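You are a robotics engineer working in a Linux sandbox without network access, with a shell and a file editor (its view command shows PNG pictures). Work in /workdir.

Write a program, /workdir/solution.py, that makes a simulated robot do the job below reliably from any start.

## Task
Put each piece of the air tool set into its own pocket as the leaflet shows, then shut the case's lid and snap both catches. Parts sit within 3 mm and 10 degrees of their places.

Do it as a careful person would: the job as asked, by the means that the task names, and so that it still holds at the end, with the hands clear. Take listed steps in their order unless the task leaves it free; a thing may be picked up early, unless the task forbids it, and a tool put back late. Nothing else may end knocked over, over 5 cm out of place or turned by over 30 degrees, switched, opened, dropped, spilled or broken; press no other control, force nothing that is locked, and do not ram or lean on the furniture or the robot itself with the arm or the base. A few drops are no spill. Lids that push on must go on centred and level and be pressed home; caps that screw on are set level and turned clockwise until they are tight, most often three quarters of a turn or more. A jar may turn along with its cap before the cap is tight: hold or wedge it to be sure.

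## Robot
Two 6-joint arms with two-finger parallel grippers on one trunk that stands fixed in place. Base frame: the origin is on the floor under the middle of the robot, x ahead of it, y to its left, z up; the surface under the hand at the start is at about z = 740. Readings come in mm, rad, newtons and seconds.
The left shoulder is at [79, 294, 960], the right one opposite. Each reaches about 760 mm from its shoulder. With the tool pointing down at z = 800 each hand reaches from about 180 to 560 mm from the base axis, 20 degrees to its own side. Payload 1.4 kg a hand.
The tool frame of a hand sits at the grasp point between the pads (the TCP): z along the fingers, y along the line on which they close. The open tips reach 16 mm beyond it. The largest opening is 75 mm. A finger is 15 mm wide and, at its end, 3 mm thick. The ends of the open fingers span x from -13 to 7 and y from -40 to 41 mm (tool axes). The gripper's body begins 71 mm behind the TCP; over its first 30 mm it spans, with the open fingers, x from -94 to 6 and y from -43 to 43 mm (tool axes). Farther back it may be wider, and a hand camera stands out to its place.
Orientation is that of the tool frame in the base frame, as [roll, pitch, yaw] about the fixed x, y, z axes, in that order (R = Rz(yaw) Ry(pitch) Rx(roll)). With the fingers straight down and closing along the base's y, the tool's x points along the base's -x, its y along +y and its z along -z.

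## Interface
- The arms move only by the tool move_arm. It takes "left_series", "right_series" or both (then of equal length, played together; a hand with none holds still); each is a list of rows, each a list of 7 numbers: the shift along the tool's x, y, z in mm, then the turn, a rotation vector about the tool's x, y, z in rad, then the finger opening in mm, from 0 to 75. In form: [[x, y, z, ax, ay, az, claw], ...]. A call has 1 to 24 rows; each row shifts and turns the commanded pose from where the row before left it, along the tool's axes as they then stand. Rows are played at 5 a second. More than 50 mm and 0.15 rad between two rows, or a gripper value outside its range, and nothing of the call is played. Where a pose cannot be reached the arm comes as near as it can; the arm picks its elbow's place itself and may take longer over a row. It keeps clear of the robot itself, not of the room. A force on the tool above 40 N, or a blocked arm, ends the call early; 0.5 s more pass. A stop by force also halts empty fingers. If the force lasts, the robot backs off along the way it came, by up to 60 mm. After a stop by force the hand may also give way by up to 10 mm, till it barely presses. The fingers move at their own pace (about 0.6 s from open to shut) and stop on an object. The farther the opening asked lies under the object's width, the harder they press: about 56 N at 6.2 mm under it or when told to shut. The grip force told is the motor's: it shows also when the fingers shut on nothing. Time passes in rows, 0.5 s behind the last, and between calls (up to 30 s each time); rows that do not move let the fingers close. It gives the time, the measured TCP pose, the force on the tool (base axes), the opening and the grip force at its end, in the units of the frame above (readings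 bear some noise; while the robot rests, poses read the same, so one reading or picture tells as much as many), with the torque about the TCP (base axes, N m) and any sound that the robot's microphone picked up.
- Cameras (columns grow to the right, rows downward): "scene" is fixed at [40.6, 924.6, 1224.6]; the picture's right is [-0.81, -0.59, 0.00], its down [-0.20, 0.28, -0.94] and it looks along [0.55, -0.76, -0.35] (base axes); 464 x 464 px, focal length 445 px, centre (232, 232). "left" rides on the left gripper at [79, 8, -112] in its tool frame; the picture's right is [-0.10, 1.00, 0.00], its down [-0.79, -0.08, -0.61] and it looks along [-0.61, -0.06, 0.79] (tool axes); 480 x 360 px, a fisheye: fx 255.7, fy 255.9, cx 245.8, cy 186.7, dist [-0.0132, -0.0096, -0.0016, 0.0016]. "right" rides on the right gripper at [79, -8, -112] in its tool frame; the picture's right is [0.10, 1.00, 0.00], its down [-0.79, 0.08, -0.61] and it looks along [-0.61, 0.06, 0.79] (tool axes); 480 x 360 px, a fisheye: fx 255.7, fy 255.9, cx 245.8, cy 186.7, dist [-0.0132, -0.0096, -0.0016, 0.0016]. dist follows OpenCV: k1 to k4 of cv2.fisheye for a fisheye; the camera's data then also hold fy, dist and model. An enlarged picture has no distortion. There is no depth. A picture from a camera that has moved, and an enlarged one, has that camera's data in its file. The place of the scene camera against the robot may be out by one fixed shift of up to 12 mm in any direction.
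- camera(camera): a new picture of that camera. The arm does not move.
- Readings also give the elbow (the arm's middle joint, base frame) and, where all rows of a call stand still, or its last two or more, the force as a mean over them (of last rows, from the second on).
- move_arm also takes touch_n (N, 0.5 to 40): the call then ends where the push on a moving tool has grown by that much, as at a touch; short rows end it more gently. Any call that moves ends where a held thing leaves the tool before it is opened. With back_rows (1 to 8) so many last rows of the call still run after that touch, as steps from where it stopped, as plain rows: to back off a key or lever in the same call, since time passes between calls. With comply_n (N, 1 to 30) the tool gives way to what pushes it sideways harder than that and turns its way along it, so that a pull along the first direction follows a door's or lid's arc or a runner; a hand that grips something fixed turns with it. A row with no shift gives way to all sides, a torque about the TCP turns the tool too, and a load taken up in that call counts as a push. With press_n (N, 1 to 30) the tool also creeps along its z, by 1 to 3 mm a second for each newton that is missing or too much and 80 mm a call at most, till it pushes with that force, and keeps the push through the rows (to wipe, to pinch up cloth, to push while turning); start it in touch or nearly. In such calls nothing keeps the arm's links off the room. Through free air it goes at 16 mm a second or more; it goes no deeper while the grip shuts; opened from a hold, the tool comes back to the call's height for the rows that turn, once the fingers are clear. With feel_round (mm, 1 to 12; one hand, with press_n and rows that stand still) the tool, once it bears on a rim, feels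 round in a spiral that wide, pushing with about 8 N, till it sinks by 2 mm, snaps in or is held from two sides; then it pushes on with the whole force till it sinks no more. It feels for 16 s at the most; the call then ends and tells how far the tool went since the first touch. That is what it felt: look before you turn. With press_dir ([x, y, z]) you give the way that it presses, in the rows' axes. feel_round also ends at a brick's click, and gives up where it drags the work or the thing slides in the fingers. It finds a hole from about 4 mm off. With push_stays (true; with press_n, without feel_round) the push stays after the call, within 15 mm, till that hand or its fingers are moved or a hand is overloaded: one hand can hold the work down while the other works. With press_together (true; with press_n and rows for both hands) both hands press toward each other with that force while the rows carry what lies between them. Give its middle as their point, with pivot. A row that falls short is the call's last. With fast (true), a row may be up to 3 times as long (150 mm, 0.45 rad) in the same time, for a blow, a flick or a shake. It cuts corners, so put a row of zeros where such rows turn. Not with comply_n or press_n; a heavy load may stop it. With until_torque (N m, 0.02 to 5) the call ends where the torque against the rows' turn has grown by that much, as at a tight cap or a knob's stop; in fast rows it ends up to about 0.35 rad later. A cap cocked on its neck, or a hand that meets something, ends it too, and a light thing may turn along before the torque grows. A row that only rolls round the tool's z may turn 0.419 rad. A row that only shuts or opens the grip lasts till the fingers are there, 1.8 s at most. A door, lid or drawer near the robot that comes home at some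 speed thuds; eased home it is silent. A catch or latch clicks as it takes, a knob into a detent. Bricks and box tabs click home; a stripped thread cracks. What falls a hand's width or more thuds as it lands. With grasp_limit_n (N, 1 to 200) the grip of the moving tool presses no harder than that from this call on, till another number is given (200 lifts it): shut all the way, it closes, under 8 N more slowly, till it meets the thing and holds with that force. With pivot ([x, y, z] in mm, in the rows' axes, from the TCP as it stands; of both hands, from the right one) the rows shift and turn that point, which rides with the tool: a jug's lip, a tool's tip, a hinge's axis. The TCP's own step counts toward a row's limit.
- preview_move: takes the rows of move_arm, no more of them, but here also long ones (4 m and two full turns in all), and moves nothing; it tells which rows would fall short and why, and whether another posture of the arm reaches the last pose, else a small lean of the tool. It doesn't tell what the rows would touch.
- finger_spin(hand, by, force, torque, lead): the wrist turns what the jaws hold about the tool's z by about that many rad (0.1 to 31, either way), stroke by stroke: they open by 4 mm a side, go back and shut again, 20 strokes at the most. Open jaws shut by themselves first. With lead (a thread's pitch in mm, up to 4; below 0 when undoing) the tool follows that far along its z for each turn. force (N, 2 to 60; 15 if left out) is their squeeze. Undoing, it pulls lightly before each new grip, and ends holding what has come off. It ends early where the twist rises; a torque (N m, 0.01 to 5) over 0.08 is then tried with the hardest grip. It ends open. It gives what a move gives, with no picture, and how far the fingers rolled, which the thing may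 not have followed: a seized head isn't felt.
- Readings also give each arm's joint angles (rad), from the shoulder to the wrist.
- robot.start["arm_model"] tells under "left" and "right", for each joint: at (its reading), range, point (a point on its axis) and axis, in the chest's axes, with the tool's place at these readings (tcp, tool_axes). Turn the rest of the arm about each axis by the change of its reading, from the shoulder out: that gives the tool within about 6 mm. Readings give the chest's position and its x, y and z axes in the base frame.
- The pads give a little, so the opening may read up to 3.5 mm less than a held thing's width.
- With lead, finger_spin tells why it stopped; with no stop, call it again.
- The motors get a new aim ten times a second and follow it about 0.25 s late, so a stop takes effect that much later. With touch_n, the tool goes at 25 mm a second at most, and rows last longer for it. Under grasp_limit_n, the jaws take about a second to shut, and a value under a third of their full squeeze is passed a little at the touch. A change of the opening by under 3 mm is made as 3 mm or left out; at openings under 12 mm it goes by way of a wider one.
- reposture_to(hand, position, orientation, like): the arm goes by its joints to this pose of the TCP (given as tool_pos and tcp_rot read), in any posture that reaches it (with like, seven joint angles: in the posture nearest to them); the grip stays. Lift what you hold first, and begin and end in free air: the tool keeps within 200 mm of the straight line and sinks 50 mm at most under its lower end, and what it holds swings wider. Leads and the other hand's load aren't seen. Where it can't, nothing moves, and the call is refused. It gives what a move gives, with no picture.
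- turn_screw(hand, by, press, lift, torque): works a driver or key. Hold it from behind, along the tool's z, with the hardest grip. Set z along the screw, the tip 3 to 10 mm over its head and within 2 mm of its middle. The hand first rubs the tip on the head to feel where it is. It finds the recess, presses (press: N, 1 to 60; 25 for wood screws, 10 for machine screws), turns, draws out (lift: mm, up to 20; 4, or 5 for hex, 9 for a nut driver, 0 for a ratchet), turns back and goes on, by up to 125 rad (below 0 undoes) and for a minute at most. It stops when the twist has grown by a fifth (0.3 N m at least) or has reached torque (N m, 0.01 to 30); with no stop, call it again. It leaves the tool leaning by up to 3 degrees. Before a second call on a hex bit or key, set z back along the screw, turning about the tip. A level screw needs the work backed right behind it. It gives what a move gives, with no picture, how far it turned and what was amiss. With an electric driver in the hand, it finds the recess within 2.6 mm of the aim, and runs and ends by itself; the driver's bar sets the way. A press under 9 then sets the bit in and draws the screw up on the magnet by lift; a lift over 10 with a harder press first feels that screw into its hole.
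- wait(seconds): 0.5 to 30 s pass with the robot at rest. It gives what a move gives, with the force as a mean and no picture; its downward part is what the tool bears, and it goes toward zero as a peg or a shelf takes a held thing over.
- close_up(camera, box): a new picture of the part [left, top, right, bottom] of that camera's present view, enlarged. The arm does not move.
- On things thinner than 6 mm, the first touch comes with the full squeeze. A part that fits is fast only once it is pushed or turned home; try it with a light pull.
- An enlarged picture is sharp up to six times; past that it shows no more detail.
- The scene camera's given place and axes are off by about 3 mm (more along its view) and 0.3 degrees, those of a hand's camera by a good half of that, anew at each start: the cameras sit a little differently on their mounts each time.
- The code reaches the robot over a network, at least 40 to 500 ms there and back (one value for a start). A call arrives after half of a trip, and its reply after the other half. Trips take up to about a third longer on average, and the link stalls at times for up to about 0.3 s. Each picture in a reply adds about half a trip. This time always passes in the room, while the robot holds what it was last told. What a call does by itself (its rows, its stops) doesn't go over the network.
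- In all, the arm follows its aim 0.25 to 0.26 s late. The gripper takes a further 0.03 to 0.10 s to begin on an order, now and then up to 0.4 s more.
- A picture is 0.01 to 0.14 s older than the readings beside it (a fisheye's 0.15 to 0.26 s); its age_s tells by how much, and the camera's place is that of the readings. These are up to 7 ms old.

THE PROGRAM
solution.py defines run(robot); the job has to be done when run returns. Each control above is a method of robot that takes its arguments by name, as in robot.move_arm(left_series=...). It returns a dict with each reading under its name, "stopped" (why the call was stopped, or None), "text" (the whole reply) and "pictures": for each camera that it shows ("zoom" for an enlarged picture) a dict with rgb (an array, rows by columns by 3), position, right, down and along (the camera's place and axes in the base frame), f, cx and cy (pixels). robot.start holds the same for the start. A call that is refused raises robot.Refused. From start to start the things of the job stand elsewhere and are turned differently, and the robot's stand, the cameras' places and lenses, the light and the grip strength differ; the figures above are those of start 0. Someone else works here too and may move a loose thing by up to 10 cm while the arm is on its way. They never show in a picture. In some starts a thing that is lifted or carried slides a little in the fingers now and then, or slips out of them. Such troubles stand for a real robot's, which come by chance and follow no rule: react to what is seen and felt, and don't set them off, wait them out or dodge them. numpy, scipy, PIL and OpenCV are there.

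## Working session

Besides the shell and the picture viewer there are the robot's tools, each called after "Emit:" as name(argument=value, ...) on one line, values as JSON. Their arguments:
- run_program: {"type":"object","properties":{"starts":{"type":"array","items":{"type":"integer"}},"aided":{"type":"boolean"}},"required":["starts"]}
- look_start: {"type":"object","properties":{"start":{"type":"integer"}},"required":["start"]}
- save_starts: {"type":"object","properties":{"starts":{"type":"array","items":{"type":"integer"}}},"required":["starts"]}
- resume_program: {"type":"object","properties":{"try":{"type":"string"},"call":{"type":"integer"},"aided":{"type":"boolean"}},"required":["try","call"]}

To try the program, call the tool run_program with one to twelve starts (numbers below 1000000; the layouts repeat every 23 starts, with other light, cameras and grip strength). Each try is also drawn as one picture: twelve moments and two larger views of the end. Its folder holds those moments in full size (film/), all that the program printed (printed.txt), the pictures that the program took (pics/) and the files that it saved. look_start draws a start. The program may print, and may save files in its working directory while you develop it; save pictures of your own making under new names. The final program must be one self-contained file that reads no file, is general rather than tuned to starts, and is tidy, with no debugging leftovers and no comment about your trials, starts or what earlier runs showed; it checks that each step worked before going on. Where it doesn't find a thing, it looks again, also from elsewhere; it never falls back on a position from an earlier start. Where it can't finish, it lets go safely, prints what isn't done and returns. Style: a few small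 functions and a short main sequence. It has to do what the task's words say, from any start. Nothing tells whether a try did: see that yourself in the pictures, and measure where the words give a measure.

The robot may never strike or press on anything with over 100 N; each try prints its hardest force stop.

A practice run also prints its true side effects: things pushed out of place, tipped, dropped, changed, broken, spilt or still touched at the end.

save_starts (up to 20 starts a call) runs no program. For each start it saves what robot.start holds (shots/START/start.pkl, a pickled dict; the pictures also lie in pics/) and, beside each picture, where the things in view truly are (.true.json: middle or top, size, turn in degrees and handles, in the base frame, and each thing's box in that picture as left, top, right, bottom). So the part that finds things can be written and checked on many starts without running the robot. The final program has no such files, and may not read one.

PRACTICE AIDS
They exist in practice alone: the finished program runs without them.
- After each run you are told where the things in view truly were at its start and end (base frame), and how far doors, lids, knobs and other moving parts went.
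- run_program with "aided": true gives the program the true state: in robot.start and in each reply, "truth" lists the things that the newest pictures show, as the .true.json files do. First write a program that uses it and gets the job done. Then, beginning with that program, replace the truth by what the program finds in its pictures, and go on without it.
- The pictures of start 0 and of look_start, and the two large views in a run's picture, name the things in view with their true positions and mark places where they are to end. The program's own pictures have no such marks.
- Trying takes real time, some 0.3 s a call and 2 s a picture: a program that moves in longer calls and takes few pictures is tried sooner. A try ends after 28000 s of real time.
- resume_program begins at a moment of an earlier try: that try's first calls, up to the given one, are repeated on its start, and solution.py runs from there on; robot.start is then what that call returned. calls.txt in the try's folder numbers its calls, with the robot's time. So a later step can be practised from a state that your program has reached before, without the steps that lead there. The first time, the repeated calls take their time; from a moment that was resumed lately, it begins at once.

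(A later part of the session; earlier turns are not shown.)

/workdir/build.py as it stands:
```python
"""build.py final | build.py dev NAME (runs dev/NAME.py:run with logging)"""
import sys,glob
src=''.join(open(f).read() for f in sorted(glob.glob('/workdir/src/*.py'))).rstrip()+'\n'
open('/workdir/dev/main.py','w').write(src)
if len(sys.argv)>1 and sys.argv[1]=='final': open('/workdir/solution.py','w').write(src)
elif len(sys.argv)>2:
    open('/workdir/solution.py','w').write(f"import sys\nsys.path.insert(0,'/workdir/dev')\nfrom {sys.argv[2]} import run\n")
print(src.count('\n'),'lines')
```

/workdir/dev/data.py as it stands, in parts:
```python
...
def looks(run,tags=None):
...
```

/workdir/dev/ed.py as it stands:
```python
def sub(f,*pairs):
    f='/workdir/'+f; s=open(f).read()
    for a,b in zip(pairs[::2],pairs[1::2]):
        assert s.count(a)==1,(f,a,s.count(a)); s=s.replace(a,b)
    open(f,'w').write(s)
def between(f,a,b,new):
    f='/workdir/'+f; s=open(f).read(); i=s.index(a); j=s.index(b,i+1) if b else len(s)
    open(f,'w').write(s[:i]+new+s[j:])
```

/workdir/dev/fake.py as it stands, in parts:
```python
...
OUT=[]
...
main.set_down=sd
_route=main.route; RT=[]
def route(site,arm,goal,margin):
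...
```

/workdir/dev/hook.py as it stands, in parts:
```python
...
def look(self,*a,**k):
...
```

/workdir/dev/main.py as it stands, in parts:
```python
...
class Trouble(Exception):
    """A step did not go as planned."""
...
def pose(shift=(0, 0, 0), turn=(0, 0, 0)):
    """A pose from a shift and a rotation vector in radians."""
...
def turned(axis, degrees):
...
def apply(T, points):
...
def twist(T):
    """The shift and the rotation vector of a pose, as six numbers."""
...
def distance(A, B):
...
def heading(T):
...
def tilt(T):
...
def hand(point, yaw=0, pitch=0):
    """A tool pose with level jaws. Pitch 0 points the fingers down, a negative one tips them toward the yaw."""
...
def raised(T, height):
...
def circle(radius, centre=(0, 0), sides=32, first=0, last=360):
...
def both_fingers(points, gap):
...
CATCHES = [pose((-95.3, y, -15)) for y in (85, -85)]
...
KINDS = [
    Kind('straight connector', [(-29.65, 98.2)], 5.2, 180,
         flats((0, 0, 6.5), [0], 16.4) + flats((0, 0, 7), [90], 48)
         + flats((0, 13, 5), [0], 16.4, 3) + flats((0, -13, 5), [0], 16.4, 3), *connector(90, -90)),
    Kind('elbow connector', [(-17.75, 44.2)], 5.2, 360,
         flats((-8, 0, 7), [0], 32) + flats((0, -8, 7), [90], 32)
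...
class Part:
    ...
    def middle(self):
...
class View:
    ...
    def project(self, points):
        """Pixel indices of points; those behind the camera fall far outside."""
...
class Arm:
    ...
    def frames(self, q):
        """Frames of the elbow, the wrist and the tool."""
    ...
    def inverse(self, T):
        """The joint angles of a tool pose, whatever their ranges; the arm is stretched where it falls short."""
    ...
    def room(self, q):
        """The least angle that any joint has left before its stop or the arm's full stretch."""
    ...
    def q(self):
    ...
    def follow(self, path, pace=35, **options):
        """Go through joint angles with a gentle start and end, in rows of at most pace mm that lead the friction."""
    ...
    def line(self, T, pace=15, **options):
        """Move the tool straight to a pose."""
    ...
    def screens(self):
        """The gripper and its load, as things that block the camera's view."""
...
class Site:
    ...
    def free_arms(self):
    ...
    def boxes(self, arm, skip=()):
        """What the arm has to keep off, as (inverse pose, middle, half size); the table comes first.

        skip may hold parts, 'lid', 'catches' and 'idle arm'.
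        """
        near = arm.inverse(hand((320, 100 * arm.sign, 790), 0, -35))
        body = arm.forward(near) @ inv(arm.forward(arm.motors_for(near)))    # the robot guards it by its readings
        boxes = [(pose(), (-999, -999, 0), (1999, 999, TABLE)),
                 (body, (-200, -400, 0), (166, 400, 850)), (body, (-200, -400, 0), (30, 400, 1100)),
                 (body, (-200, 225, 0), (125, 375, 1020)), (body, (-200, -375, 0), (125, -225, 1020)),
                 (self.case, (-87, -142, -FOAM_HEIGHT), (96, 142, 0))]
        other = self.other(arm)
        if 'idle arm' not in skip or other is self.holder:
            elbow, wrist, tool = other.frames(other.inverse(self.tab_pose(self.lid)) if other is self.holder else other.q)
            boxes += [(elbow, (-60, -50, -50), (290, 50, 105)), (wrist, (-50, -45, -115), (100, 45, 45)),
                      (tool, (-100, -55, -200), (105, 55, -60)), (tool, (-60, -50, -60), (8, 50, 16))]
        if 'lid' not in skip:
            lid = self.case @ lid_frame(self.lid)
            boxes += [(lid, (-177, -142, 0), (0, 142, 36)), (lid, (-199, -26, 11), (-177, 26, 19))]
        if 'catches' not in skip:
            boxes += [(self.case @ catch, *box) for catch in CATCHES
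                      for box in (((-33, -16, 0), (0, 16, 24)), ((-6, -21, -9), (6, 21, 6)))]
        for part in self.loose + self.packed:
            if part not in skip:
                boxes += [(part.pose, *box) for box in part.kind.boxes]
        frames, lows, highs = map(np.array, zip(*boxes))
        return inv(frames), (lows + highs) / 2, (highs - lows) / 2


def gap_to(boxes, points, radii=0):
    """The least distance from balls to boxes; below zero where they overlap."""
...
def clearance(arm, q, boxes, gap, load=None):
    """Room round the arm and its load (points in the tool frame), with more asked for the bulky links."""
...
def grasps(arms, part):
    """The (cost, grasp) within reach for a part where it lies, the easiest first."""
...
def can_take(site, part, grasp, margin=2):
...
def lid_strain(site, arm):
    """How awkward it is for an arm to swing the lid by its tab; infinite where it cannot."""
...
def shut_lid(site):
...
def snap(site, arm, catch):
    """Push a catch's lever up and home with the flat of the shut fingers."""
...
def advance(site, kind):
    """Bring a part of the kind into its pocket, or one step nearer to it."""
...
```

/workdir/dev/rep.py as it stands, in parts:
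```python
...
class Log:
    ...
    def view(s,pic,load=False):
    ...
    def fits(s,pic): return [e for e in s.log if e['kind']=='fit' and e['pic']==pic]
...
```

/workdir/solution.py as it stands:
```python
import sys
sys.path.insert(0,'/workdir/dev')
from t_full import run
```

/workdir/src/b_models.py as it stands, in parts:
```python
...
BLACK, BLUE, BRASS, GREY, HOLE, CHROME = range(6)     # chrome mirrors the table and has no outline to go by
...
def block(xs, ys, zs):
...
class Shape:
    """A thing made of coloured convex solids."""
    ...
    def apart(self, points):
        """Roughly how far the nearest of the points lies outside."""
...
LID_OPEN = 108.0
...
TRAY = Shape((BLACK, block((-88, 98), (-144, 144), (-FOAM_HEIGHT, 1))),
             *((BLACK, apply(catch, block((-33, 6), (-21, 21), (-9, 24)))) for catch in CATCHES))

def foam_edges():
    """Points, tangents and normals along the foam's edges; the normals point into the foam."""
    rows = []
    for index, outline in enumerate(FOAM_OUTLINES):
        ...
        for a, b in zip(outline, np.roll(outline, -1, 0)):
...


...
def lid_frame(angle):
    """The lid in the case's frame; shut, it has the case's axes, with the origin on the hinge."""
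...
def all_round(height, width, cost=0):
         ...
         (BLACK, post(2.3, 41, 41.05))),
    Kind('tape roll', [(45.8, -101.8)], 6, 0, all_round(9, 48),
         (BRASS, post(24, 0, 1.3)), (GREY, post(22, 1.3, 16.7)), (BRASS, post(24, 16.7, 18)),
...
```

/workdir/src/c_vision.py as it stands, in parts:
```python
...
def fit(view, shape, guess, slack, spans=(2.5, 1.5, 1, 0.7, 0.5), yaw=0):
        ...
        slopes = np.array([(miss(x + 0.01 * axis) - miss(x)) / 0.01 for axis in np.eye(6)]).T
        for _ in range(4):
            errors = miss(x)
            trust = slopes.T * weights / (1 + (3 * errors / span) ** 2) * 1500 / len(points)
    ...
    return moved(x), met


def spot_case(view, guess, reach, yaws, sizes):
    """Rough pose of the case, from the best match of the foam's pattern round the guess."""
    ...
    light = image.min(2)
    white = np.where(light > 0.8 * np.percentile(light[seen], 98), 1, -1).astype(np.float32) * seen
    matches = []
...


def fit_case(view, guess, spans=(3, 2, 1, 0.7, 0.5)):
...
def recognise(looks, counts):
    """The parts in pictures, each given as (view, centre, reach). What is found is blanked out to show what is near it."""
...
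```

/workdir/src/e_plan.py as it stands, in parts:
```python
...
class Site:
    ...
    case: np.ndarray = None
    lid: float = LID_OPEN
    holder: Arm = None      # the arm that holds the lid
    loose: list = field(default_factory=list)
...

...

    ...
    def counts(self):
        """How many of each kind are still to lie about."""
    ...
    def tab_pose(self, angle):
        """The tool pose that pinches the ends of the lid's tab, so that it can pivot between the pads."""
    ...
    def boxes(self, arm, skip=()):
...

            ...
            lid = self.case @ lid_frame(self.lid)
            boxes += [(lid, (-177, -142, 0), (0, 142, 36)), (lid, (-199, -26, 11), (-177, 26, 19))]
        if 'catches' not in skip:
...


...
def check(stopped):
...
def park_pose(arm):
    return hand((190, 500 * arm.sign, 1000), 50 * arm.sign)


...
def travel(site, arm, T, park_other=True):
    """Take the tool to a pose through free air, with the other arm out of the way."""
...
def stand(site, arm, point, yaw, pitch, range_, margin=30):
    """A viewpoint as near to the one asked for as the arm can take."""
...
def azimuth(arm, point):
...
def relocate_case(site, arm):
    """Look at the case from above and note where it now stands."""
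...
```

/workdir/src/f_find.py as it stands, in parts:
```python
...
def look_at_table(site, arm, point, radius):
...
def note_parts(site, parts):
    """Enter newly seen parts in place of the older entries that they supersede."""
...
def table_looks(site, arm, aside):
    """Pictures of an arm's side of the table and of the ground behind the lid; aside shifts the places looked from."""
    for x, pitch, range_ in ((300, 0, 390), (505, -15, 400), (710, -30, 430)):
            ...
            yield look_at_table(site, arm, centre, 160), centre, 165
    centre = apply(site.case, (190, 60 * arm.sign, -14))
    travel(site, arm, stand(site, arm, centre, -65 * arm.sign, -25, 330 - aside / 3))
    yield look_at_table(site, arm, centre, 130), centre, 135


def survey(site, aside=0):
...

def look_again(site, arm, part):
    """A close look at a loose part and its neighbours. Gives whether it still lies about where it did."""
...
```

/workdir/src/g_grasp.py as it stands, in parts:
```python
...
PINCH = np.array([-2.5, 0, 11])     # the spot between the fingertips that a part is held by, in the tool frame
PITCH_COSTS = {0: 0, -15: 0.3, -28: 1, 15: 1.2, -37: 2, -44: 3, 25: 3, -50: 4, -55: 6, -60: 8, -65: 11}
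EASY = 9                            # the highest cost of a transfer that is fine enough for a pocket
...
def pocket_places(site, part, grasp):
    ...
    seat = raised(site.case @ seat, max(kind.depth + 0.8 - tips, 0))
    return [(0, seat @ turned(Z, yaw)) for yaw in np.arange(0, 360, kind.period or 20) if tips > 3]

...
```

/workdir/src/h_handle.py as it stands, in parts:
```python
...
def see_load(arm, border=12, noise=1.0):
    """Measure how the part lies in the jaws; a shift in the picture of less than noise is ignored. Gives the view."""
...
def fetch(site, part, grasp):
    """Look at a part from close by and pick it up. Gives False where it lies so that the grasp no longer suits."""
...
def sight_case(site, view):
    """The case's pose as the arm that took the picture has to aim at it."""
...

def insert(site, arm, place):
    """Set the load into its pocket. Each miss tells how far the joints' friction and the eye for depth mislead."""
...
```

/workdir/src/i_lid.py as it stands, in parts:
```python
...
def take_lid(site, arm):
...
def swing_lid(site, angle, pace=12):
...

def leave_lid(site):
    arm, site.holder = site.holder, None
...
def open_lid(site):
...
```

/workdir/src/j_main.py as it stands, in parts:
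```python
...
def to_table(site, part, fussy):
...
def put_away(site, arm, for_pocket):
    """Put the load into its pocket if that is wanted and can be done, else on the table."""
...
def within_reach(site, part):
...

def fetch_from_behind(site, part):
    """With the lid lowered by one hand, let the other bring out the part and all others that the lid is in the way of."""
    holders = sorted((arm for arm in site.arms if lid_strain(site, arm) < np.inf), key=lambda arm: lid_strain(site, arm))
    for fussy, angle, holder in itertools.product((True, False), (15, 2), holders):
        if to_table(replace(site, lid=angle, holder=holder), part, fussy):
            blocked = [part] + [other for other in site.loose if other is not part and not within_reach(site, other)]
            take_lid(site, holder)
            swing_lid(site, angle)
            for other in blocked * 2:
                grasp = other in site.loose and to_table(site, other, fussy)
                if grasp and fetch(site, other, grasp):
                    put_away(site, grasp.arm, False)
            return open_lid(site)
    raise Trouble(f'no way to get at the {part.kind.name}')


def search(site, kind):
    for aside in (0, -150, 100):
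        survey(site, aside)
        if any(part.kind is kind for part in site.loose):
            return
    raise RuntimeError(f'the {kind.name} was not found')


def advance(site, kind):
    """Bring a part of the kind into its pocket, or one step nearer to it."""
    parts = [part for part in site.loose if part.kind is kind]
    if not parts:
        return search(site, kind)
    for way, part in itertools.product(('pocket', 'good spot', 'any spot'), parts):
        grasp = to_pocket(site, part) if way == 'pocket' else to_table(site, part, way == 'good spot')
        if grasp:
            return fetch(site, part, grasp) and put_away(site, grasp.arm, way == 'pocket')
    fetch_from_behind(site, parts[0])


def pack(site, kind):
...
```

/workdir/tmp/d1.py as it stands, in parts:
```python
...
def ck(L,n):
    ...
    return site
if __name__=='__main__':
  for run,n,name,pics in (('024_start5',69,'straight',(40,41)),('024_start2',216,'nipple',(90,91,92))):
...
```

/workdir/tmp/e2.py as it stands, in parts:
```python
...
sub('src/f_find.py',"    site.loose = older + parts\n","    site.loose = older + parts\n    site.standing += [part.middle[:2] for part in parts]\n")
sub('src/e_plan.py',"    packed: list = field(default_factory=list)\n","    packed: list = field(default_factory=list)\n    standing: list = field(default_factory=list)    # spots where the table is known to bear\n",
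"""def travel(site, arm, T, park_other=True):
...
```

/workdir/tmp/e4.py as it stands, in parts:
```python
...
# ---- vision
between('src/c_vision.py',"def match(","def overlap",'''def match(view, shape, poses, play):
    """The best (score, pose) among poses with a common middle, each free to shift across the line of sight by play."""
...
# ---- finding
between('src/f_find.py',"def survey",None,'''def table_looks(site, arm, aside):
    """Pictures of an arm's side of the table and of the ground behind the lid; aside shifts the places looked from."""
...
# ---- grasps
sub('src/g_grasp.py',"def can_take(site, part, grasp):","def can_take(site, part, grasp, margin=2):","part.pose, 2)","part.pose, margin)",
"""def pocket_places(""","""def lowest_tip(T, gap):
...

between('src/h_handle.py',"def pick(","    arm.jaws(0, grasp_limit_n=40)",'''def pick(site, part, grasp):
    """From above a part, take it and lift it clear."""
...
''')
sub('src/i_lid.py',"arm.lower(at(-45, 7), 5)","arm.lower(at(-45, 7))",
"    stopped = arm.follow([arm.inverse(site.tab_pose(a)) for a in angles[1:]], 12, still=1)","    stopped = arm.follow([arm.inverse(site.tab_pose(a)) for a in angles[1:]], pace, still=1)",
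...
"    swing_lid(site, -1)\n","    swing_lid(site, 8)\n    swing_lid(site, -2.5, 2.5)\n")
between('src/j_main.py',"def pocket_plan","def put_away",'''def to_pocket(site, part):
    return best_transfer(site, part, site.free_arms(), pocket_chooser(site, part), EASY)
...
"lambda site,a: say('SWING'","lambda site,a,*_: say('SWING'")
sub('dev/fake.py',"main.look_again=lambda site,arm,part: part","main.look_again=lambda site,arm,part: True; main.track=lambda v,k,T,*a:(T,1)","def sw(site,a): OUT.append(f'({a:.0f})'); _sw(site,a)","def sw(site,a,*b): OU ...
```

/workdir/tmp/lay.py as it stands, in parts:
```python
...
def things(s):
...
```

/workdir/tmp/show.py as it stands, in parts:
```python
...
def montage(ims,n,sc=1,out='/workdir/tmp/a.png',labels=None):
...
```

```bash
cd /workdir && cat > tmp/d5.py <<'E'
from d1 import *
for run,n,name in (('027_start1',334,'gauge'),('027_start22',272,'tape')):
    L=Log(run); site=ck(L,n); part=[p for p in site.loose if name in p.kind.name][0]
    print(run,part.middle,heading(part.pose),'case',site.case[:3,3],heading(site.case),'rel',apply(inv(site.case),part.middle))
    print([ (p.kind.name[:5],p.middle.round().tolist()) for p in site.loose])
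    for a in site.arms: print(a.side,np.degrees(a.errors[:6]),lid_strain(site,a))
    for holder in site.arms:
      for angle in (15,2):
        s=replace(site,lid=angle,holder=holder); G=grasps(s.free_arms(),part); ok=[(c,g) for c,g in G if can_take(s,part,g)]
        print(holder.side,angle,len(G),len(ok),[(round(c),round(tilt(part.pose@g.hold))-180,round(heading(part.pose@g.hold@turned(Z,180)))) for c,g in G[:400:25]])
        if G: print('   best room',max(min(clearance(g.arm,g.arm.inverse(raised(part.pose@g.hold,up)),s.boxes(g.arm,[part,'idle arm']),g.opening)-need for up,need in ((0,2),(12,4),(g.lift,8))) for c,g in G))
E
./py tmp/d5.py; ./n 027_start1 150 240 | grep -v "case met"
```

```text
027_start1 [675.   17.6 752.1] 21.45982824430372 case [508.6  75.3 764. ] 2.8296028011628906 rel [163.4 -65.8 -11.9]
[('hex r', [581.0, -382.0, 755.0]), ('hex r', [361.0, -221.0, 755.0]), ('quick', [642.0, -370.0, 762.0]), ('dial ', [675.0, 18.0, 752.0]), ('quick', [634.0, -93.0, 762.0])]
left [-3.  -0.7  0.1  1.5  0.2 -2.3] 1.5799507565900044
right [ 2.2 -0.5 -0.3 -4.4 -0.8  2.3] 3.0021031271399665
left 15 36 0 [(7, -55, 31), (13, -60, 1)]
   best room -8.946196155733787
left 2 36 0 [(7, -55, 31), (13, -60, 1)]
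   best room -6.958760836501256
right 15 52 0 [(5, -50, -29), (10, -60, 11), (15, -65, -59)]
   best room -24.868815373245866
right 2 52 0 [(5, -50, -29), (10, -60, 11), (15, -65, -59)]
   best room -21.382624282012898
027_start22 [661.6 -26.4 749. ] 0.0013838231874718106 case [504.2  99.9 764. ] -0.021197252321420116 rel [ 157.5 -126.2  -15. ]
[('dial ', [498.0, -314.0, 752.0]), ('tape ', [662.0, -26.0, 749.0]), ('hex r', [331.0, -5.0, 755.0]), ('quick', [403.0, -108.0, 762.0]), ('quick', [542.0, -227.0, 762.0]), ('hex r', [367.0, -238.0, 755.0])]
left [-0.4 -0.6  0.2 -0.1 -0.5 -0.1] 2.0094180270350748
right [-0.5 -0.4 -0.  -0.1 -0.9  0.1] 18.55955458393877
left 15 43 0 [(4, -44, 20), (8, -60, 0)]
   best room -5.218931504980475
left 2 43 0 [(4, -44, 20), (8, -60, 0)]
   best room -1.3454269366350218
right 15 29 0 [(5, -50, -30), (12, -65, 0)]
   best room -24.81113386139748
right 2 29 0 [(5, -50, -30), (12, -65, 0)]
   best room -23.632700539888106
[153] load pic 70 met 0.97 n 1 gap 11.60 grip [-1.4 0.1 -0.3 -0. 0.2 -0. ]
[153] INSERT yaw -87 pitch 0 q [0.47, 0.81, 1.5, 0.83, 1.57, -1.05] z -3.88
[155] load pic 71 met 0.97 n 1 gap 11.60 grip [-1.4 0.1 -0.3 -0. 0.2 -0. ]
[163] SEATED pic 73 tire chuck met 0.93 [-0.9 0.4 0.1] mid [-61.6 72.7 3. ] TRUE [-59. 73. 4.] yaw 0 tilt 10 case [501.0,
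[165] again pic 74 blow gun (array([ 3.3, 0.7, -0. ]), 0)
[165] PICK blow gun left [638.5 368.9 750.9] z0 0.00 yaw -49 pitch -28 w 13.60 t 386.70
[170] reply: stopped in row 7 (left hand): the held thing left the tool; the commanded pose is now the measured one ['stopped in row 7 (left hand): th
[170] >> Setback: the blow gun slipped out of the jaws.
[173] RELOCATE pic 76 left met 1.00 [508.8 75.1] 2.79
[202] SURVEY pic 96 (0,) {} missing []
[205] again pic 97 blow gun (array([ 4.7, -1.9, 0.2]), 2)
[205] PICK blow gun left [634.2 365.5 751.1] z0 0.00 yaw -46 pitch -28 w 13.60 t 479.70
[213] load pic 99 met 0.70 n 36 gap 12.80 grip [-0. 0.3 -2. 0.1 -0.2 -0.2]
[213] SET DOWN [540.3 392.8] -60.00
[215] load pic 100 met 0.68 n 36 gap 12.80 grip [-0. 0.3 -2. 0.1 -0.2 -0.2]
[220] again pic 101 blow gun (array([ 3.4, 3.8, -0. ]), 0)
[222] again pic 102 blow gun (array([ 2. , -0.2, -0. ]), 0)
[224] again pic 103 blow gun (array([-2.2, -3. , 0.1]), 0)
[224] PICK blow gun left [529.5 415.5 751. ] z0 0.00 yaw -64 pitch -28 w 21.70 t 529.10
[231] load pic 105 met 0.57 n 36 gap 22.00 grip [ -1.6 0.1 2.4 -0. 0.6 -11.4]
[231] INSERT yaw -13 pitch -28 q [0.29, 0.73, 1.68, 0.25, 1.7, 0.05] z -8.02
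[233] load pic 106 met 0.65 n 36 gap 22.00 grip [ -1.3 -0.3 3.6 -0.6 0.9 -11.4]
[237] load pic 108 met 0.70 n 36 gap 22.00 grip [ -0.9 -0.2 2.4 -1.5 0.3 -12.2]
```

```bash
cd /workdir && cat > tmp/d6.py <<'E'
from d1 import *
def detail(arm,q,boxes,gap):
    elbow,wrist,tool=arm.frames(q); out=[]
    for nm,pts,r in (('fing',apply(tool,np.vstack(both_fingers(FINGER_SKIN,gap))),0),('fore',apply(elbow,[(x,0,60) for x in range(40,250,40)]),48),('palm',apply(tool,PALM_SKIN),3),('wrist',apply(wrist,WRIST_SKIN),6)):
        g=[gap_to(tuple(c[i:i+1] for c in boxes),pts,r) for i in range(len(boxes[0]))]; out.append((nm,int(np.argmin(g)),round(min(g))))
    return out
if __name__=='__main__':
  for run,n,name in (('027_start1',334,'gauge'),('027_start22',272,'tape')):
    L=Log(run); site=ck(L,n); part=[p for p in site.loose if name in p.kind.name][0]; site.loose=[part]
    for arm in site.arms:
        s=replace(site,lid=0); B=s.boxes(arm,[part,'idle arm']); R=[]
        for yaw,pitch,h in itertools.product(range(-90,91,10),range(-30,-70,-4),(9,13,16)):
            T=hand(part.middle,yaw,pitch)@pose(-PINCH); T=raised(T,740+h-apply(T,FINGER[0])[:,2].min()); q=arm.inverse(T)
            if arm.room(q)>0.03: R.append((clearance(arm,q,B,62),yaw,pitch,h,arm.room(q),arm.room(arm.inverse(raised(T,40))),q))
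        R.sort(key=lambda r:-r[0])
        for r in R[:5]: print(run,arm.side,np.round(r[:6],2).tolist(),r[6].round(2).tolist(),detail(arm,r[6],B,62))
E
./py tmp/d6.py
```

```text
027_start1 left [-12.83, -60.0, -58.0, 13.0, 0.3, 0.3] [0.3, 1.37, 0.73, 0.17, 0.96, -0.46] [('fing', 6, -5), ('fore', 6, 93), ('palm', 5, -13), ('wrist', 6, 73)]
027_start1 left [-12.87, -60.0, -58.0, 16.0, 0.3, 0.3] [0.3, 1.37, 0.73, 0.18, 0.96, -0.46] [('fing', 6, -2), ('fore', 6, 96), ('palm', 5, -13), ('wrist', 6, 76)]
027_start1 left [-13.17, -60.0, -58.0, 9.0, 0.3, 0.31] [0.3, 1.38, 0.73, 0.17, 0.96, -0.46] [('fing', 6, -7), ('fore', 6, 89), ('palm', 5, -13), ('wrist', 6, 69)]
027_start1 left [-13.63, -60.0, -62.0, 13.0, 0.43, 0.44] [0.29, 1.34, 0.86, 0.01, 0.92, -0.42] [('fing', 6, -8), ('fore', 6, 80), ('palm', 5, -14), ('wrist', 6, 60)]
027_start1 left [-14.06, -60.0, -62.0, 9.0, 0.43, 0.45] [0.29, 1.35, 0.85, -0.0, 0.92, -0.42] [('fing', 6, -10), ('fore', 6, 76), ('palm', 0, -14), ('wrist', 6, 56)]
027_start1 right [-4.13, 60.0, -58.0, 16.0, 0.1, 0.1] [0.36, 1.47, 0.52, 0.26, 1.0, -0.41] [('fing', 6, -4), ('fore', 0, 99), ('palm', 6, -2), ('wrist', 6, 74)]
027_start1 right [-4.94, 50.0, -54.0, 9.0, 0.2, 0.19] [0.4, 1.42, 0.62, 0.22, 1.19, -0.29] [('fing', 6, -5), ('fore', 0, 99), ('palm', 6, -4), ('wrist', 6, 71)]
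027_start1 right [-4.94, 50.0, -54.0, 13.0, 0.2, 0.19] [0.4, 1.41, 0.62, 0.22, 1.19, -0.29] [('fing', 6, -5), ('fore', 0, 99), ('palm', 6, 0), ('wrist', 6, 75)]
027_start1 right [-4.94, 50.0, -54.0, 16.0, 0.2, 0.18] [0.4, 1.41, 0.62, 0.23, 1.19, -0.29] [('fing', 6, -5), ('fore', 0, 99), ('palm', 6, 3), ('wrist', 6, 78)]
027_start1 right [-5.36, 60.0, -58.0, 13.0, 0.1, 0.1] [0.36, 1.48, 0.52, 0.25, 1.0, -0.41] [('fing', 6, -5), ('fore', 0, 99), ('palm', 6, -5), ('wrist', 6, 71)]
027_start22 left [-9.96, 10.0, -62.0, 16.0, 0.21, 0.23] [0.64, 1.43, 0.64, 0.16, 2.27, 0.46] [('fing', 6, -7), ('fore', 6, 84), ('palm', 5, -10), ('wrist', 6, 62)]
027_start22 left [-10.3, 10.0, -62.0, 13.0, 0.21, 0.23] [0.64, 1.44, 0.64, 0.15, 2.27, 0.46] [('fing', 6, -10), ('fore', 6, 81), ('palm', 6, -10), ('wrist', 6, 59)]
027_start22 left [-12.87, -70.0, -62.0, 13.0, 0.04, 0.07] [0.34, 1.52, 0.46, 0.28, 0.82, -0.52] [('fing', 6, -8), ('fore', 6, 83), ('palm', 5, -13), ('wrist', 6, 63)]
027_start22 left [-13.89, 0.0, -58.0, 13.0, 0.37, 0.37] [0.6, 1.35, 0.79, 0.08, 2.07, 0.35] [('fing', 6, -2), ('fore', 6, 90), ('palm', 6, -14), ('wrist', 6, 66)]
027_start22 left [-14.13, -70.0, -62.0, 16.0, 0.04, 0.06] [0.34, 1.51, 0.47, 0.28, 0.82, -0.52] [('fing', 6, -7), ('fore', 6, 86), ('palm', 5, -14), ('wrist', 6, 66)]
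027_start22 right [6.39, 20.0, -42.0, 16.0, 0.25, 0.19] [0.44, 1.32, 0.67, 0.42, 1.63, 0.07] [('fing', 6, 6), ('fore', 0, 99), ('palm', 6, 11), ('wrist', 6, 95)]
027_start22 right [5.66, 30.0, -42.0, 16.0, 0.24, 0.18] [0.41, 1.32, 0.67, 0.42, 1.5, -0.08] [('fing', 6, 6), ('fore', 0, 99), ('palm', 6, 17), ('wrist', 6, 97)]
027_start22 right [4.88, 40.0, -42.0, 16.0, 0.15, 0.07] [0.39, 1.37, 0.57, 0.49, 1.36, -0.24] [('fing', 6, 5), ('fore', 0, 99), ('palm', 6, 17), ('wrist', 0, 99)]
027_start22 right [4.69, 70.0, -58.0, 16.0, 0.17, 0.16] [0.27, 1.42, 0.59, 0.38, 0.81, -0.64] [('fing', 6, 9), ('fore', 0, 99), ('palm', 0, 5), ('wrist', 0, 99)]
027_start22 right [3.98, 20.0, -42.0, 13.0, 0.25, 0.19] [0.44, 1.33, 0.67, 0.41, 1.63, 0.07] [('fing', 6, 4), ('fore', 0, 99), ('palm', 6, 11), ('wrist', 6, 92)]
```

```bash
cd /workdir && cat > tmp/d7.py <<'E'
from d1 import *
L=Log('027_start16'); site=ck(L,69); ims=[]
print(site.case[:3,3])
for p,e in L.looks.items():
    if e['tag']=='look_at_table' and p<66:
        v=L.view(p); u=v.project(np.array([552,-98,748.]))
        if (u>0).all() and (u<v.size).all():
            im=v.picture['rgb'].copy(); cv2.circle(im,tuple(int(x) for x in u),25,(255,0,255),1); ims.append(cv2.resize(im,(340,340))); print(p,v.eye,v.size)
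L=Log('027_start4'); ps=[p for p in L.looks][-38:]
print([(p,[round(f['met'],2) for f in L.fits(p)]) for p in ps[:10]])
ims=ims[:5]+[cv2.resize(L.view(p).picture['rgb'],(340,340)) for p in (ps[1],ps[2],ps[4])]
montage(ims,4)
E
./py tmp/d7.py
```

```text
[406.5 -56.8 764. ]
22 [ 136.4  330.  1094.1] [480 480]
25 [ 295.   330.3 1079. ] [480 480]
31 [489.9 228.5 963.2] [480 480]
32 [ 187.4 -329.8 1114.2] [480 480]
35 [ 294.9 -330.3 1080.4] [480 480]
38 [ 397.5 -330.2 1035.8] [480 480]
41 [ 485.2 -355.8 1042.2] [480 480]
48 [ 135.6  329.9 1094.1] [480 480]
51 [ 294.2  329.9 1080.8] [480 480]
57 [491.4 226.9 965.3] [480 480]
58 [ 187.9 -330.7 1113.7] [480 480]
61 [ 293.8 -330.2 1079.6] [480 480]
64 [ 398.1 -329.5 1035.2] [480 480]
[(147, [np.float32(0.16)]), (148, [np.float32(0.55)]), (149, [np.float32(0.13)]), (150, [np.float32(0.12)]), (151, [np.float32(0.15)]), (152, [np.float32(0.08)]), (153, [np.float32(0.16)]), (154, [np.float32(0.13)]), (155, [np.float32(0.12)]), (156, [np.float32(0.12)])]
(680, 1360, 3)
```

View /workdir/tmp/a.png

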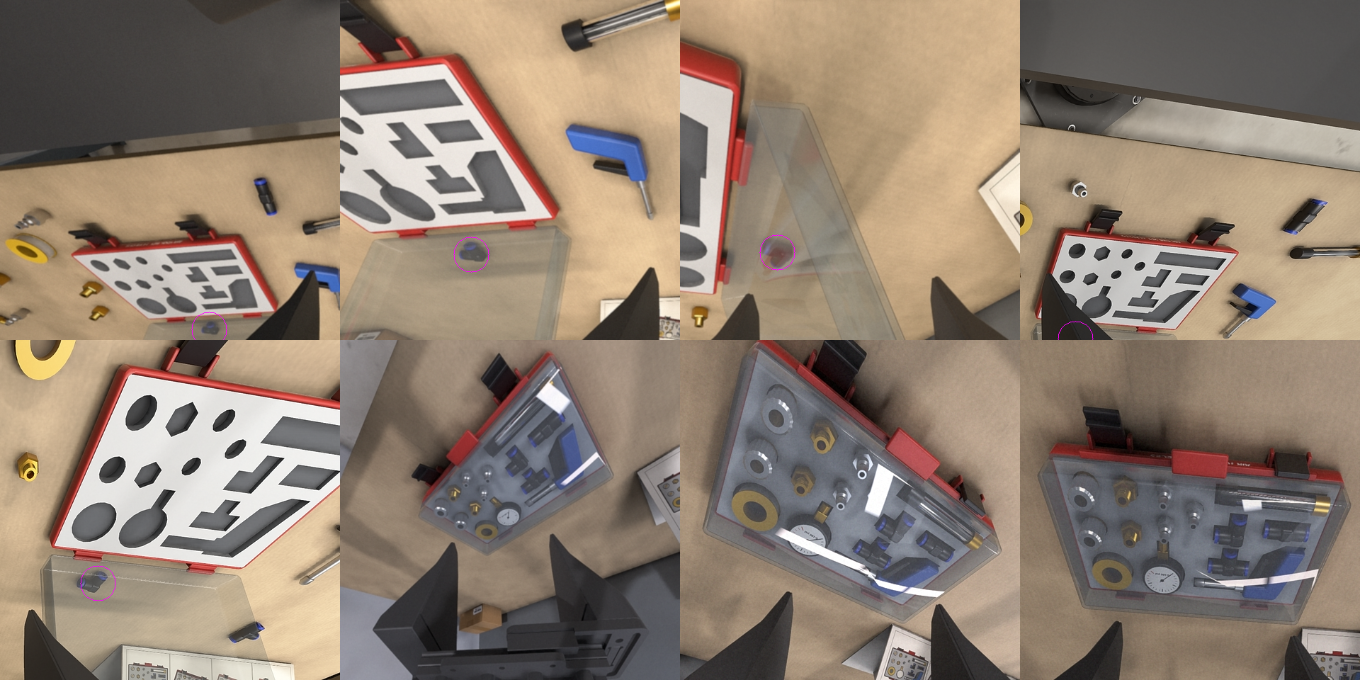

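```bash
cd /workdir && ./py - <<'E'
from lay import things
import json,glob
seen=set()
for f in glob.glob('shots/0/pics/*.true.json'):
    d=json.load(open(f)); 
    for t in (d if isinstance(d,list) else d.get('things',[])):
        if t['name'] not in seen: seen.add(t['name']); print({k:v for k,v in t.items() if k in('name','size')})
for s in range(23):
    th=things(s); c=[t for t in th if 'air tool case' in t['name']]
    c=c[0]['centre'] if c else None
    if c: print(s,c[:2],[(t['name'][:9],round(t['centre'][0]-c[0]-3),round(t['centre'][1]-c[1])) for t in th if 'yaw' in t and 'case' not in t['name'] and t['centre'][0]-c[0]>95 and abs(t['centre'][1]-c[1])<185])
E
```

```text
{'name': 'blow gun', 'size': [125.0, 76.0, 22.0]}
{'name': 'dial gauge', 'size': [50.0, 71.0, 24.0]}
{'name': 'thread tape roll', 'size': [48.0, 48.0, 18.0]}
{'name': 'tire chuck', 'size': [109.0, 18.0, 18.0]}
{'name': 'quick coupler', 'size': [25.0, 25.0, 44.0]}
{'name': 'hex reducer', 'size': [21.0, 24.0, 30.0]}
{'name': 'steel nipple', 'size': [16.0, 19.0, 41.0]}
{'name': 'tee connector', 'size': [48.0, 33.0, 17.0]}
{'name': 'elbow connector', 'size': [32.0, 32.0, 17.0]}
{'name': 'straight connector', 'size': [48.0, 17.0, 17.0]}
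{'name': 'left case catch'}
{'name': 'air tool case', 'size': [284.0, 193.0, 24.0]}
0 [452.0, -50.0] []
1 [502.0, 50.0] [('dial gaug', 158, -60), ('quick cou', 120, -172)]
2 [452.0, 50.0] [('steel nip', 256, -19)]
3 [452.0, 0.0] [('steel nip', 159, -84)]
4 [501.0, -50.0] []
5 [452.0, 0.0] [('dial gaug', 172, -111)]
6 [402.0, 50.0] [('hex reduc', 207, -158), ('steel nip', 110, -170)]
7 [402.0, 50.0] []
8 [452.0, 50.0] []
9 [502.0, 0.0] [('hex reduc', 227, -97)]
10 [451.0, -50.0] []
11 [452.0, 100.0] [('thread ta', 177, -71)]
12 [451.0, -50.0] [('dial gaug', 288, -72), ('elbow con', 172, 178), ('straight ', 227, 93)]
13 [106, -85] [('dial gaug', 360, -141), ('hex reduc', 503, -115), ('quick cou', 444, -163), ('steel nip', 609, -143)]
14 [452.0, 50.0] [('dial gaug', 184, -134)]
15 [452.0, 50.0] [('dial gaug', 153, -174)]
16 [402.0, -50.0] [('elbow con', 145, -48)]
17 [402.0, 0.0] [('thread ta', 196, -117)]
18 [502.0, -50.0] [('hex reduc', 187, -153)]
19 [552.0, 0.0] [('dial gaug', 172, -107)]
20 [452.0, -50.0] [('quick cou', 194, 32)]
21 [501.0, -100.0] [('hex reduc', 165, -99), ('straight ', 186, 182)]
22 [502.0, 100.0] [('thread ta', 159, -125)]
```

```bash
cd /workdir && cat > tmp/e5.py <<'E'
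from ed import *
between('src/h_handle.py','def insert(site','    for _ in range(4):\n        tips','''def press_in(site, arm, place):
    """Look how far the load has sunk, and press on while it gives. Gives the eye, the case and the load's height in it."""
    shape, last = arm.load.kind.shape, 0
    while True:
        view = arm.look(apply(site.case @ place, shape.middle), arm.load.kind.radius + 50)
        case = sight_case(site, view)
        height = (inv(case) @ arm.tool @ arm.grip)[2, 3]
        if not place[2, 3] + 1.5 < height < last - 1.3:
            return view.eye, case, height
        arm.line(raised(arm.tool, max(place[2, 3] - height - 2, -10)), 2, still=1)
        last = height


def insert(site, arm, place):
    """Set the load into its pocket. Each miss tells how far the joints' friction and the eye for depth mislead."""
    kind, place, bias = arm.load.kind, inv(site.case) @ place, np.zeros(6)
    depth = -place[2, 3]
    enough = max(0.7 * depth, 3 + kind.radius / 70)     # a long part can sink some way with one end on the rim
    travel(site, arm, raised(site.case @ place @ inv(arm.grip), depth + 15))
    for attempt in range(14):
        aim = sight_case(site, see_load(arm, 50)) @ place @ pose(bias[:3], bias[3:]) @ inv(arm.grip)
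        arm.follow([arm.inverse(raised(aim, depth + up)) for up in (9, -min(depth + 3, 7))], 2, still=1)
        eye, case, height = press_in(site, arm, place)
        if height < 0.1 * attempt - enough:
            break
        if height > -2.3:
            foot = arm.tool @ arm.grip
            arm.grip = inv(arm.tool) @ pose((foot[:3, 3] - eye) * 0.6 * np.clip(height, -1.3, 2.5)
                                            / (eye - foot[:3, 3])[2]) @ foot
        bias -= 0.4 * np.clip(twist(inv(case @ place) @ arm.tool @ arm.grip), -2.5, 2.5) * (1, 1, 0, 0, 0, 1)
        arm.line(raised(arm.tool, 16 - min(height, 0)), 6, still=1)
    else:
        raise Trouble(f'the {kind.name} does not go into its pocket')
''')
sub('src/g_grasp.py','if tips > 3]','if tips > 3.8]',
 'PITCH_COSTS = {0: 0, -15: 0.3, -28: 1, 15: 1.2, -37: 2, -44: 3, 25: 3, -50: 4, -55: 6, -60: 8, -65: 11}',
 'PITCH_COSTS = {0: 0, -15: 0.3, -28: 1, 15: 1.2, -37: 2, -44: 3, 25: 3, -50: 4, 32: 5, -55: 6, -60: 8, -65: 11}')
sub('src/b_models.py',"0, all_round(9, 48),","0, all_round(9, 48) + all_round(12, 48, 4),")
sub('src/c_vision.py',"np.percentile(light[seen], 98)","np.percentile(light[seen], 100 - 2.2e5 / light.size)")
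sub('src/f_find.py','''    centre = apply(site.case, (190, 60 * arm.sign, -14))
    travel(site, arm, stand(site, arm, centre, -65 * arm.sign, -25, 330 - aside / 3))
    yield look_at_table(site, arm, centre, 130), centre, 135
''','',"of the table and of the ground behind the lid; aside","of the table; aside",
'''def look_again(''','''def look_behind(site, arm):
    """Note the parts behind the case, while the lid is down."""
    looks = []
    for y in (90, -90):
        centre = apply(site.case, (200, y, -14))
        travel(site, arm, stand(site, arm, centre, azimuth(arm, centre), -25, 300))
        looks.append((look_at_table(site, arm, centre, 130), centre, 135))
        looks[-1][0].screens.append((LID, site.case @ lid_frame(site.lid)))
    note_parts(site, recognise(looks, site.counts()))


def look_again(''')
sub('src/b_models.py','''

def foam_edges''','''LID = Shape((GREY, block((-177, 0), (-142, 142), (0, 36))))


def foam_edges''')
sub('src/e_plan.py',"(lid, (-177, -142, 0), (0, 142, 36))","(lid, LID.low, LID.high)")
sub('src/i_lid.py','''def leave_lid(''','''def draw_case(site, way):
    """Slide the case toward the robot by the tab of its lowered lid."""
    site.case = site.case @ pose(X * -way)
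    for part in site.packed:
        part.pose = site.case @ part.seat
    site.drawn += way
    check(site.holder.line(site.tab_pose(site.lid), 4, still=1))


def can_draw(site, arm, way):
    """Whether an arm can still work the lid with the case drawn that far, and nothing lies in the way."""
    trial = replace(site, case=site.case @ pose(X * -way))
    tray = Shape((BLACK, TRAY.points))
    return (site.drawn + way <= 40 and lid_strain(trial, arm) < np.inf and
            all(tray.apart(apply(inv(trial.case) @ part.pose, part.kind.skin)) > 4 for part in site.loose if way))


def leave_lid(''')
sub('src/e_plan.py',"    lid: float = LID_OPEN\n","    drawn: float = 0        # how far the case has been slid from its place\n    lid: float = LID_OPEN\n")
between('src/j_main.py','def fetch_from_behind','def advance','''def fetch_from_behind(site, part):
    """With the lid lowered by one hand, let the other bring out the part and all others that the lid is in the way of."""
    holders = sorted(site.arms, key=lambda arm: lid_strain(site, arm))
    for (angle, way), fussy, holder in itertools.product(((15, 0), (2, 0), (2, 20), (2, 35)), (True, False), holders):
        trial = replace(site, case=site.case @ pose(X * -way), lid=angle, holder=holder)
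        if can_draw(site, holder, way) and to_table(trial, part, fussy):
            blocked = [part] + [other for other in site.loose if other is not part and not within_reach(site, other)]
            take_lid(site, holder)
            swing_lid(site, angle)
            if way:
                draw_case(site, way)
            for other in blocked * 2:
                grasp = other in site.loose and to_table(site, other, fussy)
                if grasp and fetch(site, other, grasp):
                    put_away(site, grasp.arm, False)
            open_lid(site)
            return relocate_case(site, holder)
    raise Trouble(f'no way to get at the {part.kind.name}')


def peek(site):
    take_lid(site, min(site.arms, key=lambda arm: lid_strain(site, arm)))
    swing_lid(site, 15)
    look_behind(site, site.other(site.holder))
    open_lid(site)


def search(site, kind):
    for step in (lambda: survey(site, -150), lambda: peek(site), lambda: survey(site, 100), lambda: survey(site)):
        step()
        if any(part.kind is kind for part in site.loose):
            return
    raise RuntimeError(f'the {kind.name} was not found')


''')
E
./py tmp/e5.py; python3 build.py dev t_full; cat > tmp/d8.py <<'E'
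from d1 import *
for run in ('027_start4','027_start2','027_start7'):
  L=Log(run); site=ck(L,999); out=[]
  for p,e in L.looks.items():
    if e['tag']=='relocate_case':
        v=L.view(p); f=L.fits(p)[-1]; res=[]
        for reach in (15,130):
            rough=spot_case(v,site.case,(reach,reach),range(-reach//12*3,reach//4+3,3),[1]); v2=L.view(p); v2.screens+=[(q.kind.shape,rough@q.seat) for q in site.packed]
            c,m=fit_case(v2,rough,(6,4,2,1,.7)); res.append((round(float(m),2),round(distance(c,site.case))))
        out.append((p,round(float(f['met']),2),*res))
  print(run,*out[:12],sep='\n')
E
./py tmp/d8.py
```

```text
1555 lines
027_start4
(146, 0.89, (0.89, 2), (0.89, 2))
(147, 0.16, (0.63, 1), (0.63, 1))
(148, 0.55, (0.59, 1), (0.59, 1))
(149, 0.13, (0.7, 2), (0.12, 23))
(150, 0.12, (0.74, 2), (0.15, 23))
(151, 0.15, (0.7, 2), (0.08, 80))
(152, 0.08, (0.68, 2), (0.68, 2))
(153, 0.16, (0.19, 10), (0.12, 33))
(154, 0.13, (0.61, 2), (0.13, 28))
(155, 0.12, (0.7, 2), (0.12, 23))
(156, 0.12, (0.73, 2), (0.14, 21))
(157, 0.15, (0.71, 2), (0.07, 80))
027_start2
(90, 0.98, (0.99, 0), (0.99, 0))
(139, 0.94, (0.96, 0), (0.94, 0))
(140, 0.72, (0.75, 1), (0.73, 1))
(141, 0.65, (0.71, 1), (0.08, 86))
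027_start7
(144, 0.96, (0.96, 0), (0.96, 0))
(145, 0.79, (0.78, 1), (0.78, 1))
(146, 0.78, (0.74, 1), (0.8, 1))
```

```bash
cd /workdir && cat dev/offline.py; cat > tmp/d9.py <<'E'
from fake import *
import d1
for run,n,name in (('027_start1',334,'gauge'),('027_start22',272,'tape')):
    L=d1.Log(run); site=d1.ck(L,n); OUT.clear(); t=time.time()
    for kind in KINDS:
        for _ in range(8):
            if not site.counts()[kind]: break
            try: main.advance(site,kind)
            except Trouble as e: OUT.append(f'!!{e}'); break
    main.shut_lid(site); [main.snap(site,a,c) for a,c in zip(site.arms,CATCHES)]
    print(run,round(time.time()-t),site.drawn,*OUT)
E
./py - <<'E'
from ed import *
sub('dev/fake.py',"_route=main.route","_dc=main.draw_case\ndef dc(site,way): OUT.append(f'DRAW{way}'); _dc(site,way)\nmain.draw_case=dc\n_route=main.route")
E
./py tmp/d9.py; (./py dev/fake.py 5 6 9 11 12 14 > tmp/f1.txt 2>&1 &); ./py dev/fake.py 15 16 17 18 19 20 21; cat tmp/f1.txt
```

```text
import sys,pickle,time; sys.path[:0]=['/workdir/dev','/workdir/tmp']
import os; os.chdir('/workdir')
from main import *; import main
from lay import things
np.set_printoptions(precision=1,suppress=True,linewidth=200)
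class R: pass
def kind_of(name): return next(k for k in KINDS if k.name in name)
def make(s):
    r=R(); r.start=pickle.load(open(f'/workdir/shots/{s}/start.pkl','rb'))
    site=Site([Arm(r,x) for x in('left','right')]); th=things(s)
    c=[t for t in th if t['name']=='air tool case'][0]['centre'] if s!=13 else (552,0)
    site.case=pose((c[0]-1,c[1],764))
    for t in th:
        if 'yaw' in t and 'case' not in t['name']:
            k=kind_of(t['name']); T=turned(Z,t['yaw']+(90 if k.period!=60 else 30))
            T[:3,3]=np.r_[t['centre'][:2],740]-apply(T,k.shape.middle)*(1,1,0); site.loose.append(Part(k,T))
    site.standing=[p.middle[:2] for p in site.loose]
    for a in site.arms: a.motors=a.inverse(park_pose(a))
    return site
15 13 route [    6. 20313. 15306.] str:l0 elb:l0 tee:l-15 tir:l0 blo:l-15 ste:r-15 ste:r0 ste:r-15 tap:r-15 dia:r-44>(519,-255) dia:r-28 hex:r-15 hex:r0 qui:r-44 qui:r0 LIDl (8) (-2)
16 18 route [    7. 28608. 23413.] str:l0 LIDl (15) elb:r-15>(558,-242) (108) elb:r-15 tee:l-28>(273,144) tee:l0 tir:l0 blo:l-15 ste:r0 ste:r0 ste:r0 tap:r0 dia:r0 hex:r-15 hex:r0 qui:r0 qui:r0 LIDr (8) (-2)
17 16 route [    7. 27258. 22019.] str:l-15 elb:l0 tee:l0 tir:l0 blo:l-15>(514,279) blo:l-15 ste:r0 ste:r0 ste:r0 LIDl (15) tap:r-28>(550,-195) (108) tap:r0 dia:r0 hex:r0 hex:r0 qui:r-15 qui:r0 LIDl (8) (-2)
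18 18 route [    8. 27867. 23085.] str:l0 elb:l-15 tee:l-28 tir:l0 blo:l-28>(523,279) blo:l-15 ste:r0 ste:r0 ste:r-37 tap:r-50 dia:r-28 hex:r-28 LIDl (15) hex:r-50>(530,-305) (108) hex:r-15 qui:r-15 qui:r0 LIDr (8) (-2)
19 13 route [    6. 24682. 20115.] str:l-15 elb:l-28 tee:l-28 tir:l0 blo:l-37 ste:r-28 ste:r-44 ste:r-28 tap:r-28 LIDl (2) dia:r-55>(573,-245) (108) dia:r-37 hex:r-28 hex:r-15 qui:r-15 qui:r-15 LIDl (8) (-2)
20 13 route [    6. 28136. 21996.] str:l0 elb:l-37 tee:l-15 tir:l0 blo:l-15 ste:r0 ste:r0 ste:r0 tap:r-15 dia:r-15 hex:r-28 hex:r-15 qui:r0 LIDr (15) qui:l-55>(548,195) (108) qui:l-28 LIDr (8) (-2)
21 34 route [    8. 32079. 27089.] str:l-55>(528,140) str:l-15 elb:l-28 tee:l-37 tir:r-44 blo:l-28>(564,221) blo:l-28 ste:r0 ste:r0 ste:r-37 tap:r-15 dia:r-28 hex:r-15 LIDl (15) hex:r-37>(528,-360) (108) hex:r-15 qui:r-55 qui:r0 LIDr (8) (-2)
5 27 route [    6. 26450. 20993.] str:l0 elb:l0>(356,242) elb:l0 tee:l-15 tir:l-15 blo:l-37>(492,279) blo:l-15 ste:r0 ste:r-15 ste:r0 tap:r-15 LIDl (15) dia:r-37>(518,-245) (108) dia:r-15 hex:r-15 hex:r0 qui:r-28 qui:r0 LIDl (8) (-2)
6 11 route [    6. 24074. 17549.] str:l0 elb:l-15 tee:l-15 tir:l-15 blo:l-15 ste:l0 ste:r0 ste:r-15 tap:r0 dia:r-28 hex:r-28 hex:r-55>(550,-195) hex:r-15 qui:r0 qui:r-15 LIDl (8) (-2)
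9 12 route [    6. 26091. 20936.] str:l-28 elb:l-15 tee:l-15 tir:l0 blo:l-15>(489,279) blo:l-15 ste:r-15 ste:r0 ste:r-15 tap:r-15 dia:r-44 hex:r-28 LIDl (15) hex:r-55>(541,-250) (108) hex:r-15 qui:r-15 qui:r0 LIDl (8) (-2)
11 28 route [    7. 30109. 24945.] str:l-15 elb:l0 tee:l-28>(514,466) tee:l0 tir:l0 blo:l-15>(499,437) blo:l-15 ste:r-15 ste:r-15 ste:r-15 LIDl (15) tap:r-44>(566,-305) (108) tap:r-15 dia:l-37 hex:r-44 hex:r-28 qui:r0 qui:r0 LIDl (8) (-2)
12 19 route [    9. 32900. 26621.] LIDr (15) str:l-50>(307,250) elb:l-37>(521,137) (108) str:l0 elb:l0 tee:l-15 tir:l0 blo:l-15 ste:r0 ste:r-37 ste:r-28 tap:r0 LIDl (15) dia:r-55>(533,-410) (108) dia:r0 hex:r-15 hex:r0 qui:r0 qui:r-15 LIDr (8) (-2)Traceback (most recent call last):
  File "/workdir/tmp/d9.py", line 10, in <module>
    main.shut_lid(site); [main.snap(site,a,c) for a,c in zip(site.arms,CATCHES)]
    ~~~~~~~~~~~~~^^^^^^
  File "/workdir/dev/main.py", line 1411, in shut_lid
    take_lid(site, min(site.arms, key=lambda arm: lid_strain(site, arm)))
    ~~~~~~~~^^^^^^^^^^^^^^^^^^^^^^^^^^^^^^^^^^^^^^^^^^^^^^^^^^^^^^^^^^^^^
  File "/workdir/dev/fake.py", line 25, in tl
    def tl(site,arm): arm.w=50; OUT.append('LID'+arm.side[0]); _tl(site,arm)
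                                                               ~~~^^^^^^^^^^
  File "/workdir/dev/main.py", line 1364, in take_lid
    travel(site, arm, T @ pose(Z * -35))
    ~~~~~~^^^^^^^^^^^^^^^^^^^^^^^^^^^^^^
  File "/workdir/dev/main.py", line 918, in travel
    park(site, site.other(arm))
    ~~~~^^^^^^^^^^^^^^^^^^^^^^^
  File "/workdir/dev/main.py", line 912, in park
    travel(site, arm, park_pose(arm), park_other=False)
    ~~~~~~^^^^^^^^^^^^^^^^^^^^^^^^^^^^^^^^^^^^^^^^^^^^^
  File "/workdir/dev/main.py", line 922, in travel
    check(arm.follow(path, pace, still=1))
          ~~~~~~~~~~^^^^^^^^^^^^^^^^^^^^^
  File "/workdir/dev/fake.py", line 15, in follow
    assert self.room(path[-1])>-0.02,(self.side,path[-1])
           ^^^^^^^^^^^^^^^^^^^^^^^^^
AssertionError: ('right', array([-1. ,  0. ,  1.7,  1.4,  1.6, -0.1]))
```

```bash
cd /workdir && ./py - <<'E'
from ed import *
sub('src/e_plan.py',"1000), 50 * arm.sign)","1000), 50 * arm.sign, -12)")
E
python3 build.py dev t_full; ./py tmp/d9.py
```

```text
1555 lines
027_start1 9 0 !!no way to get at the dial gauge hex:r-28 hex:r-15 qui:r-28 qui:r-44 LIDl (8) (-2)
027_start22 15 20 LIDl (2) DRAW20 tap:r-44>(556,-140) (108) tap:r-28 dia:r-37 hex:r-28 hex:r-15 qui:r-15 qui:r-15 LIDl (8) (-2)
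```

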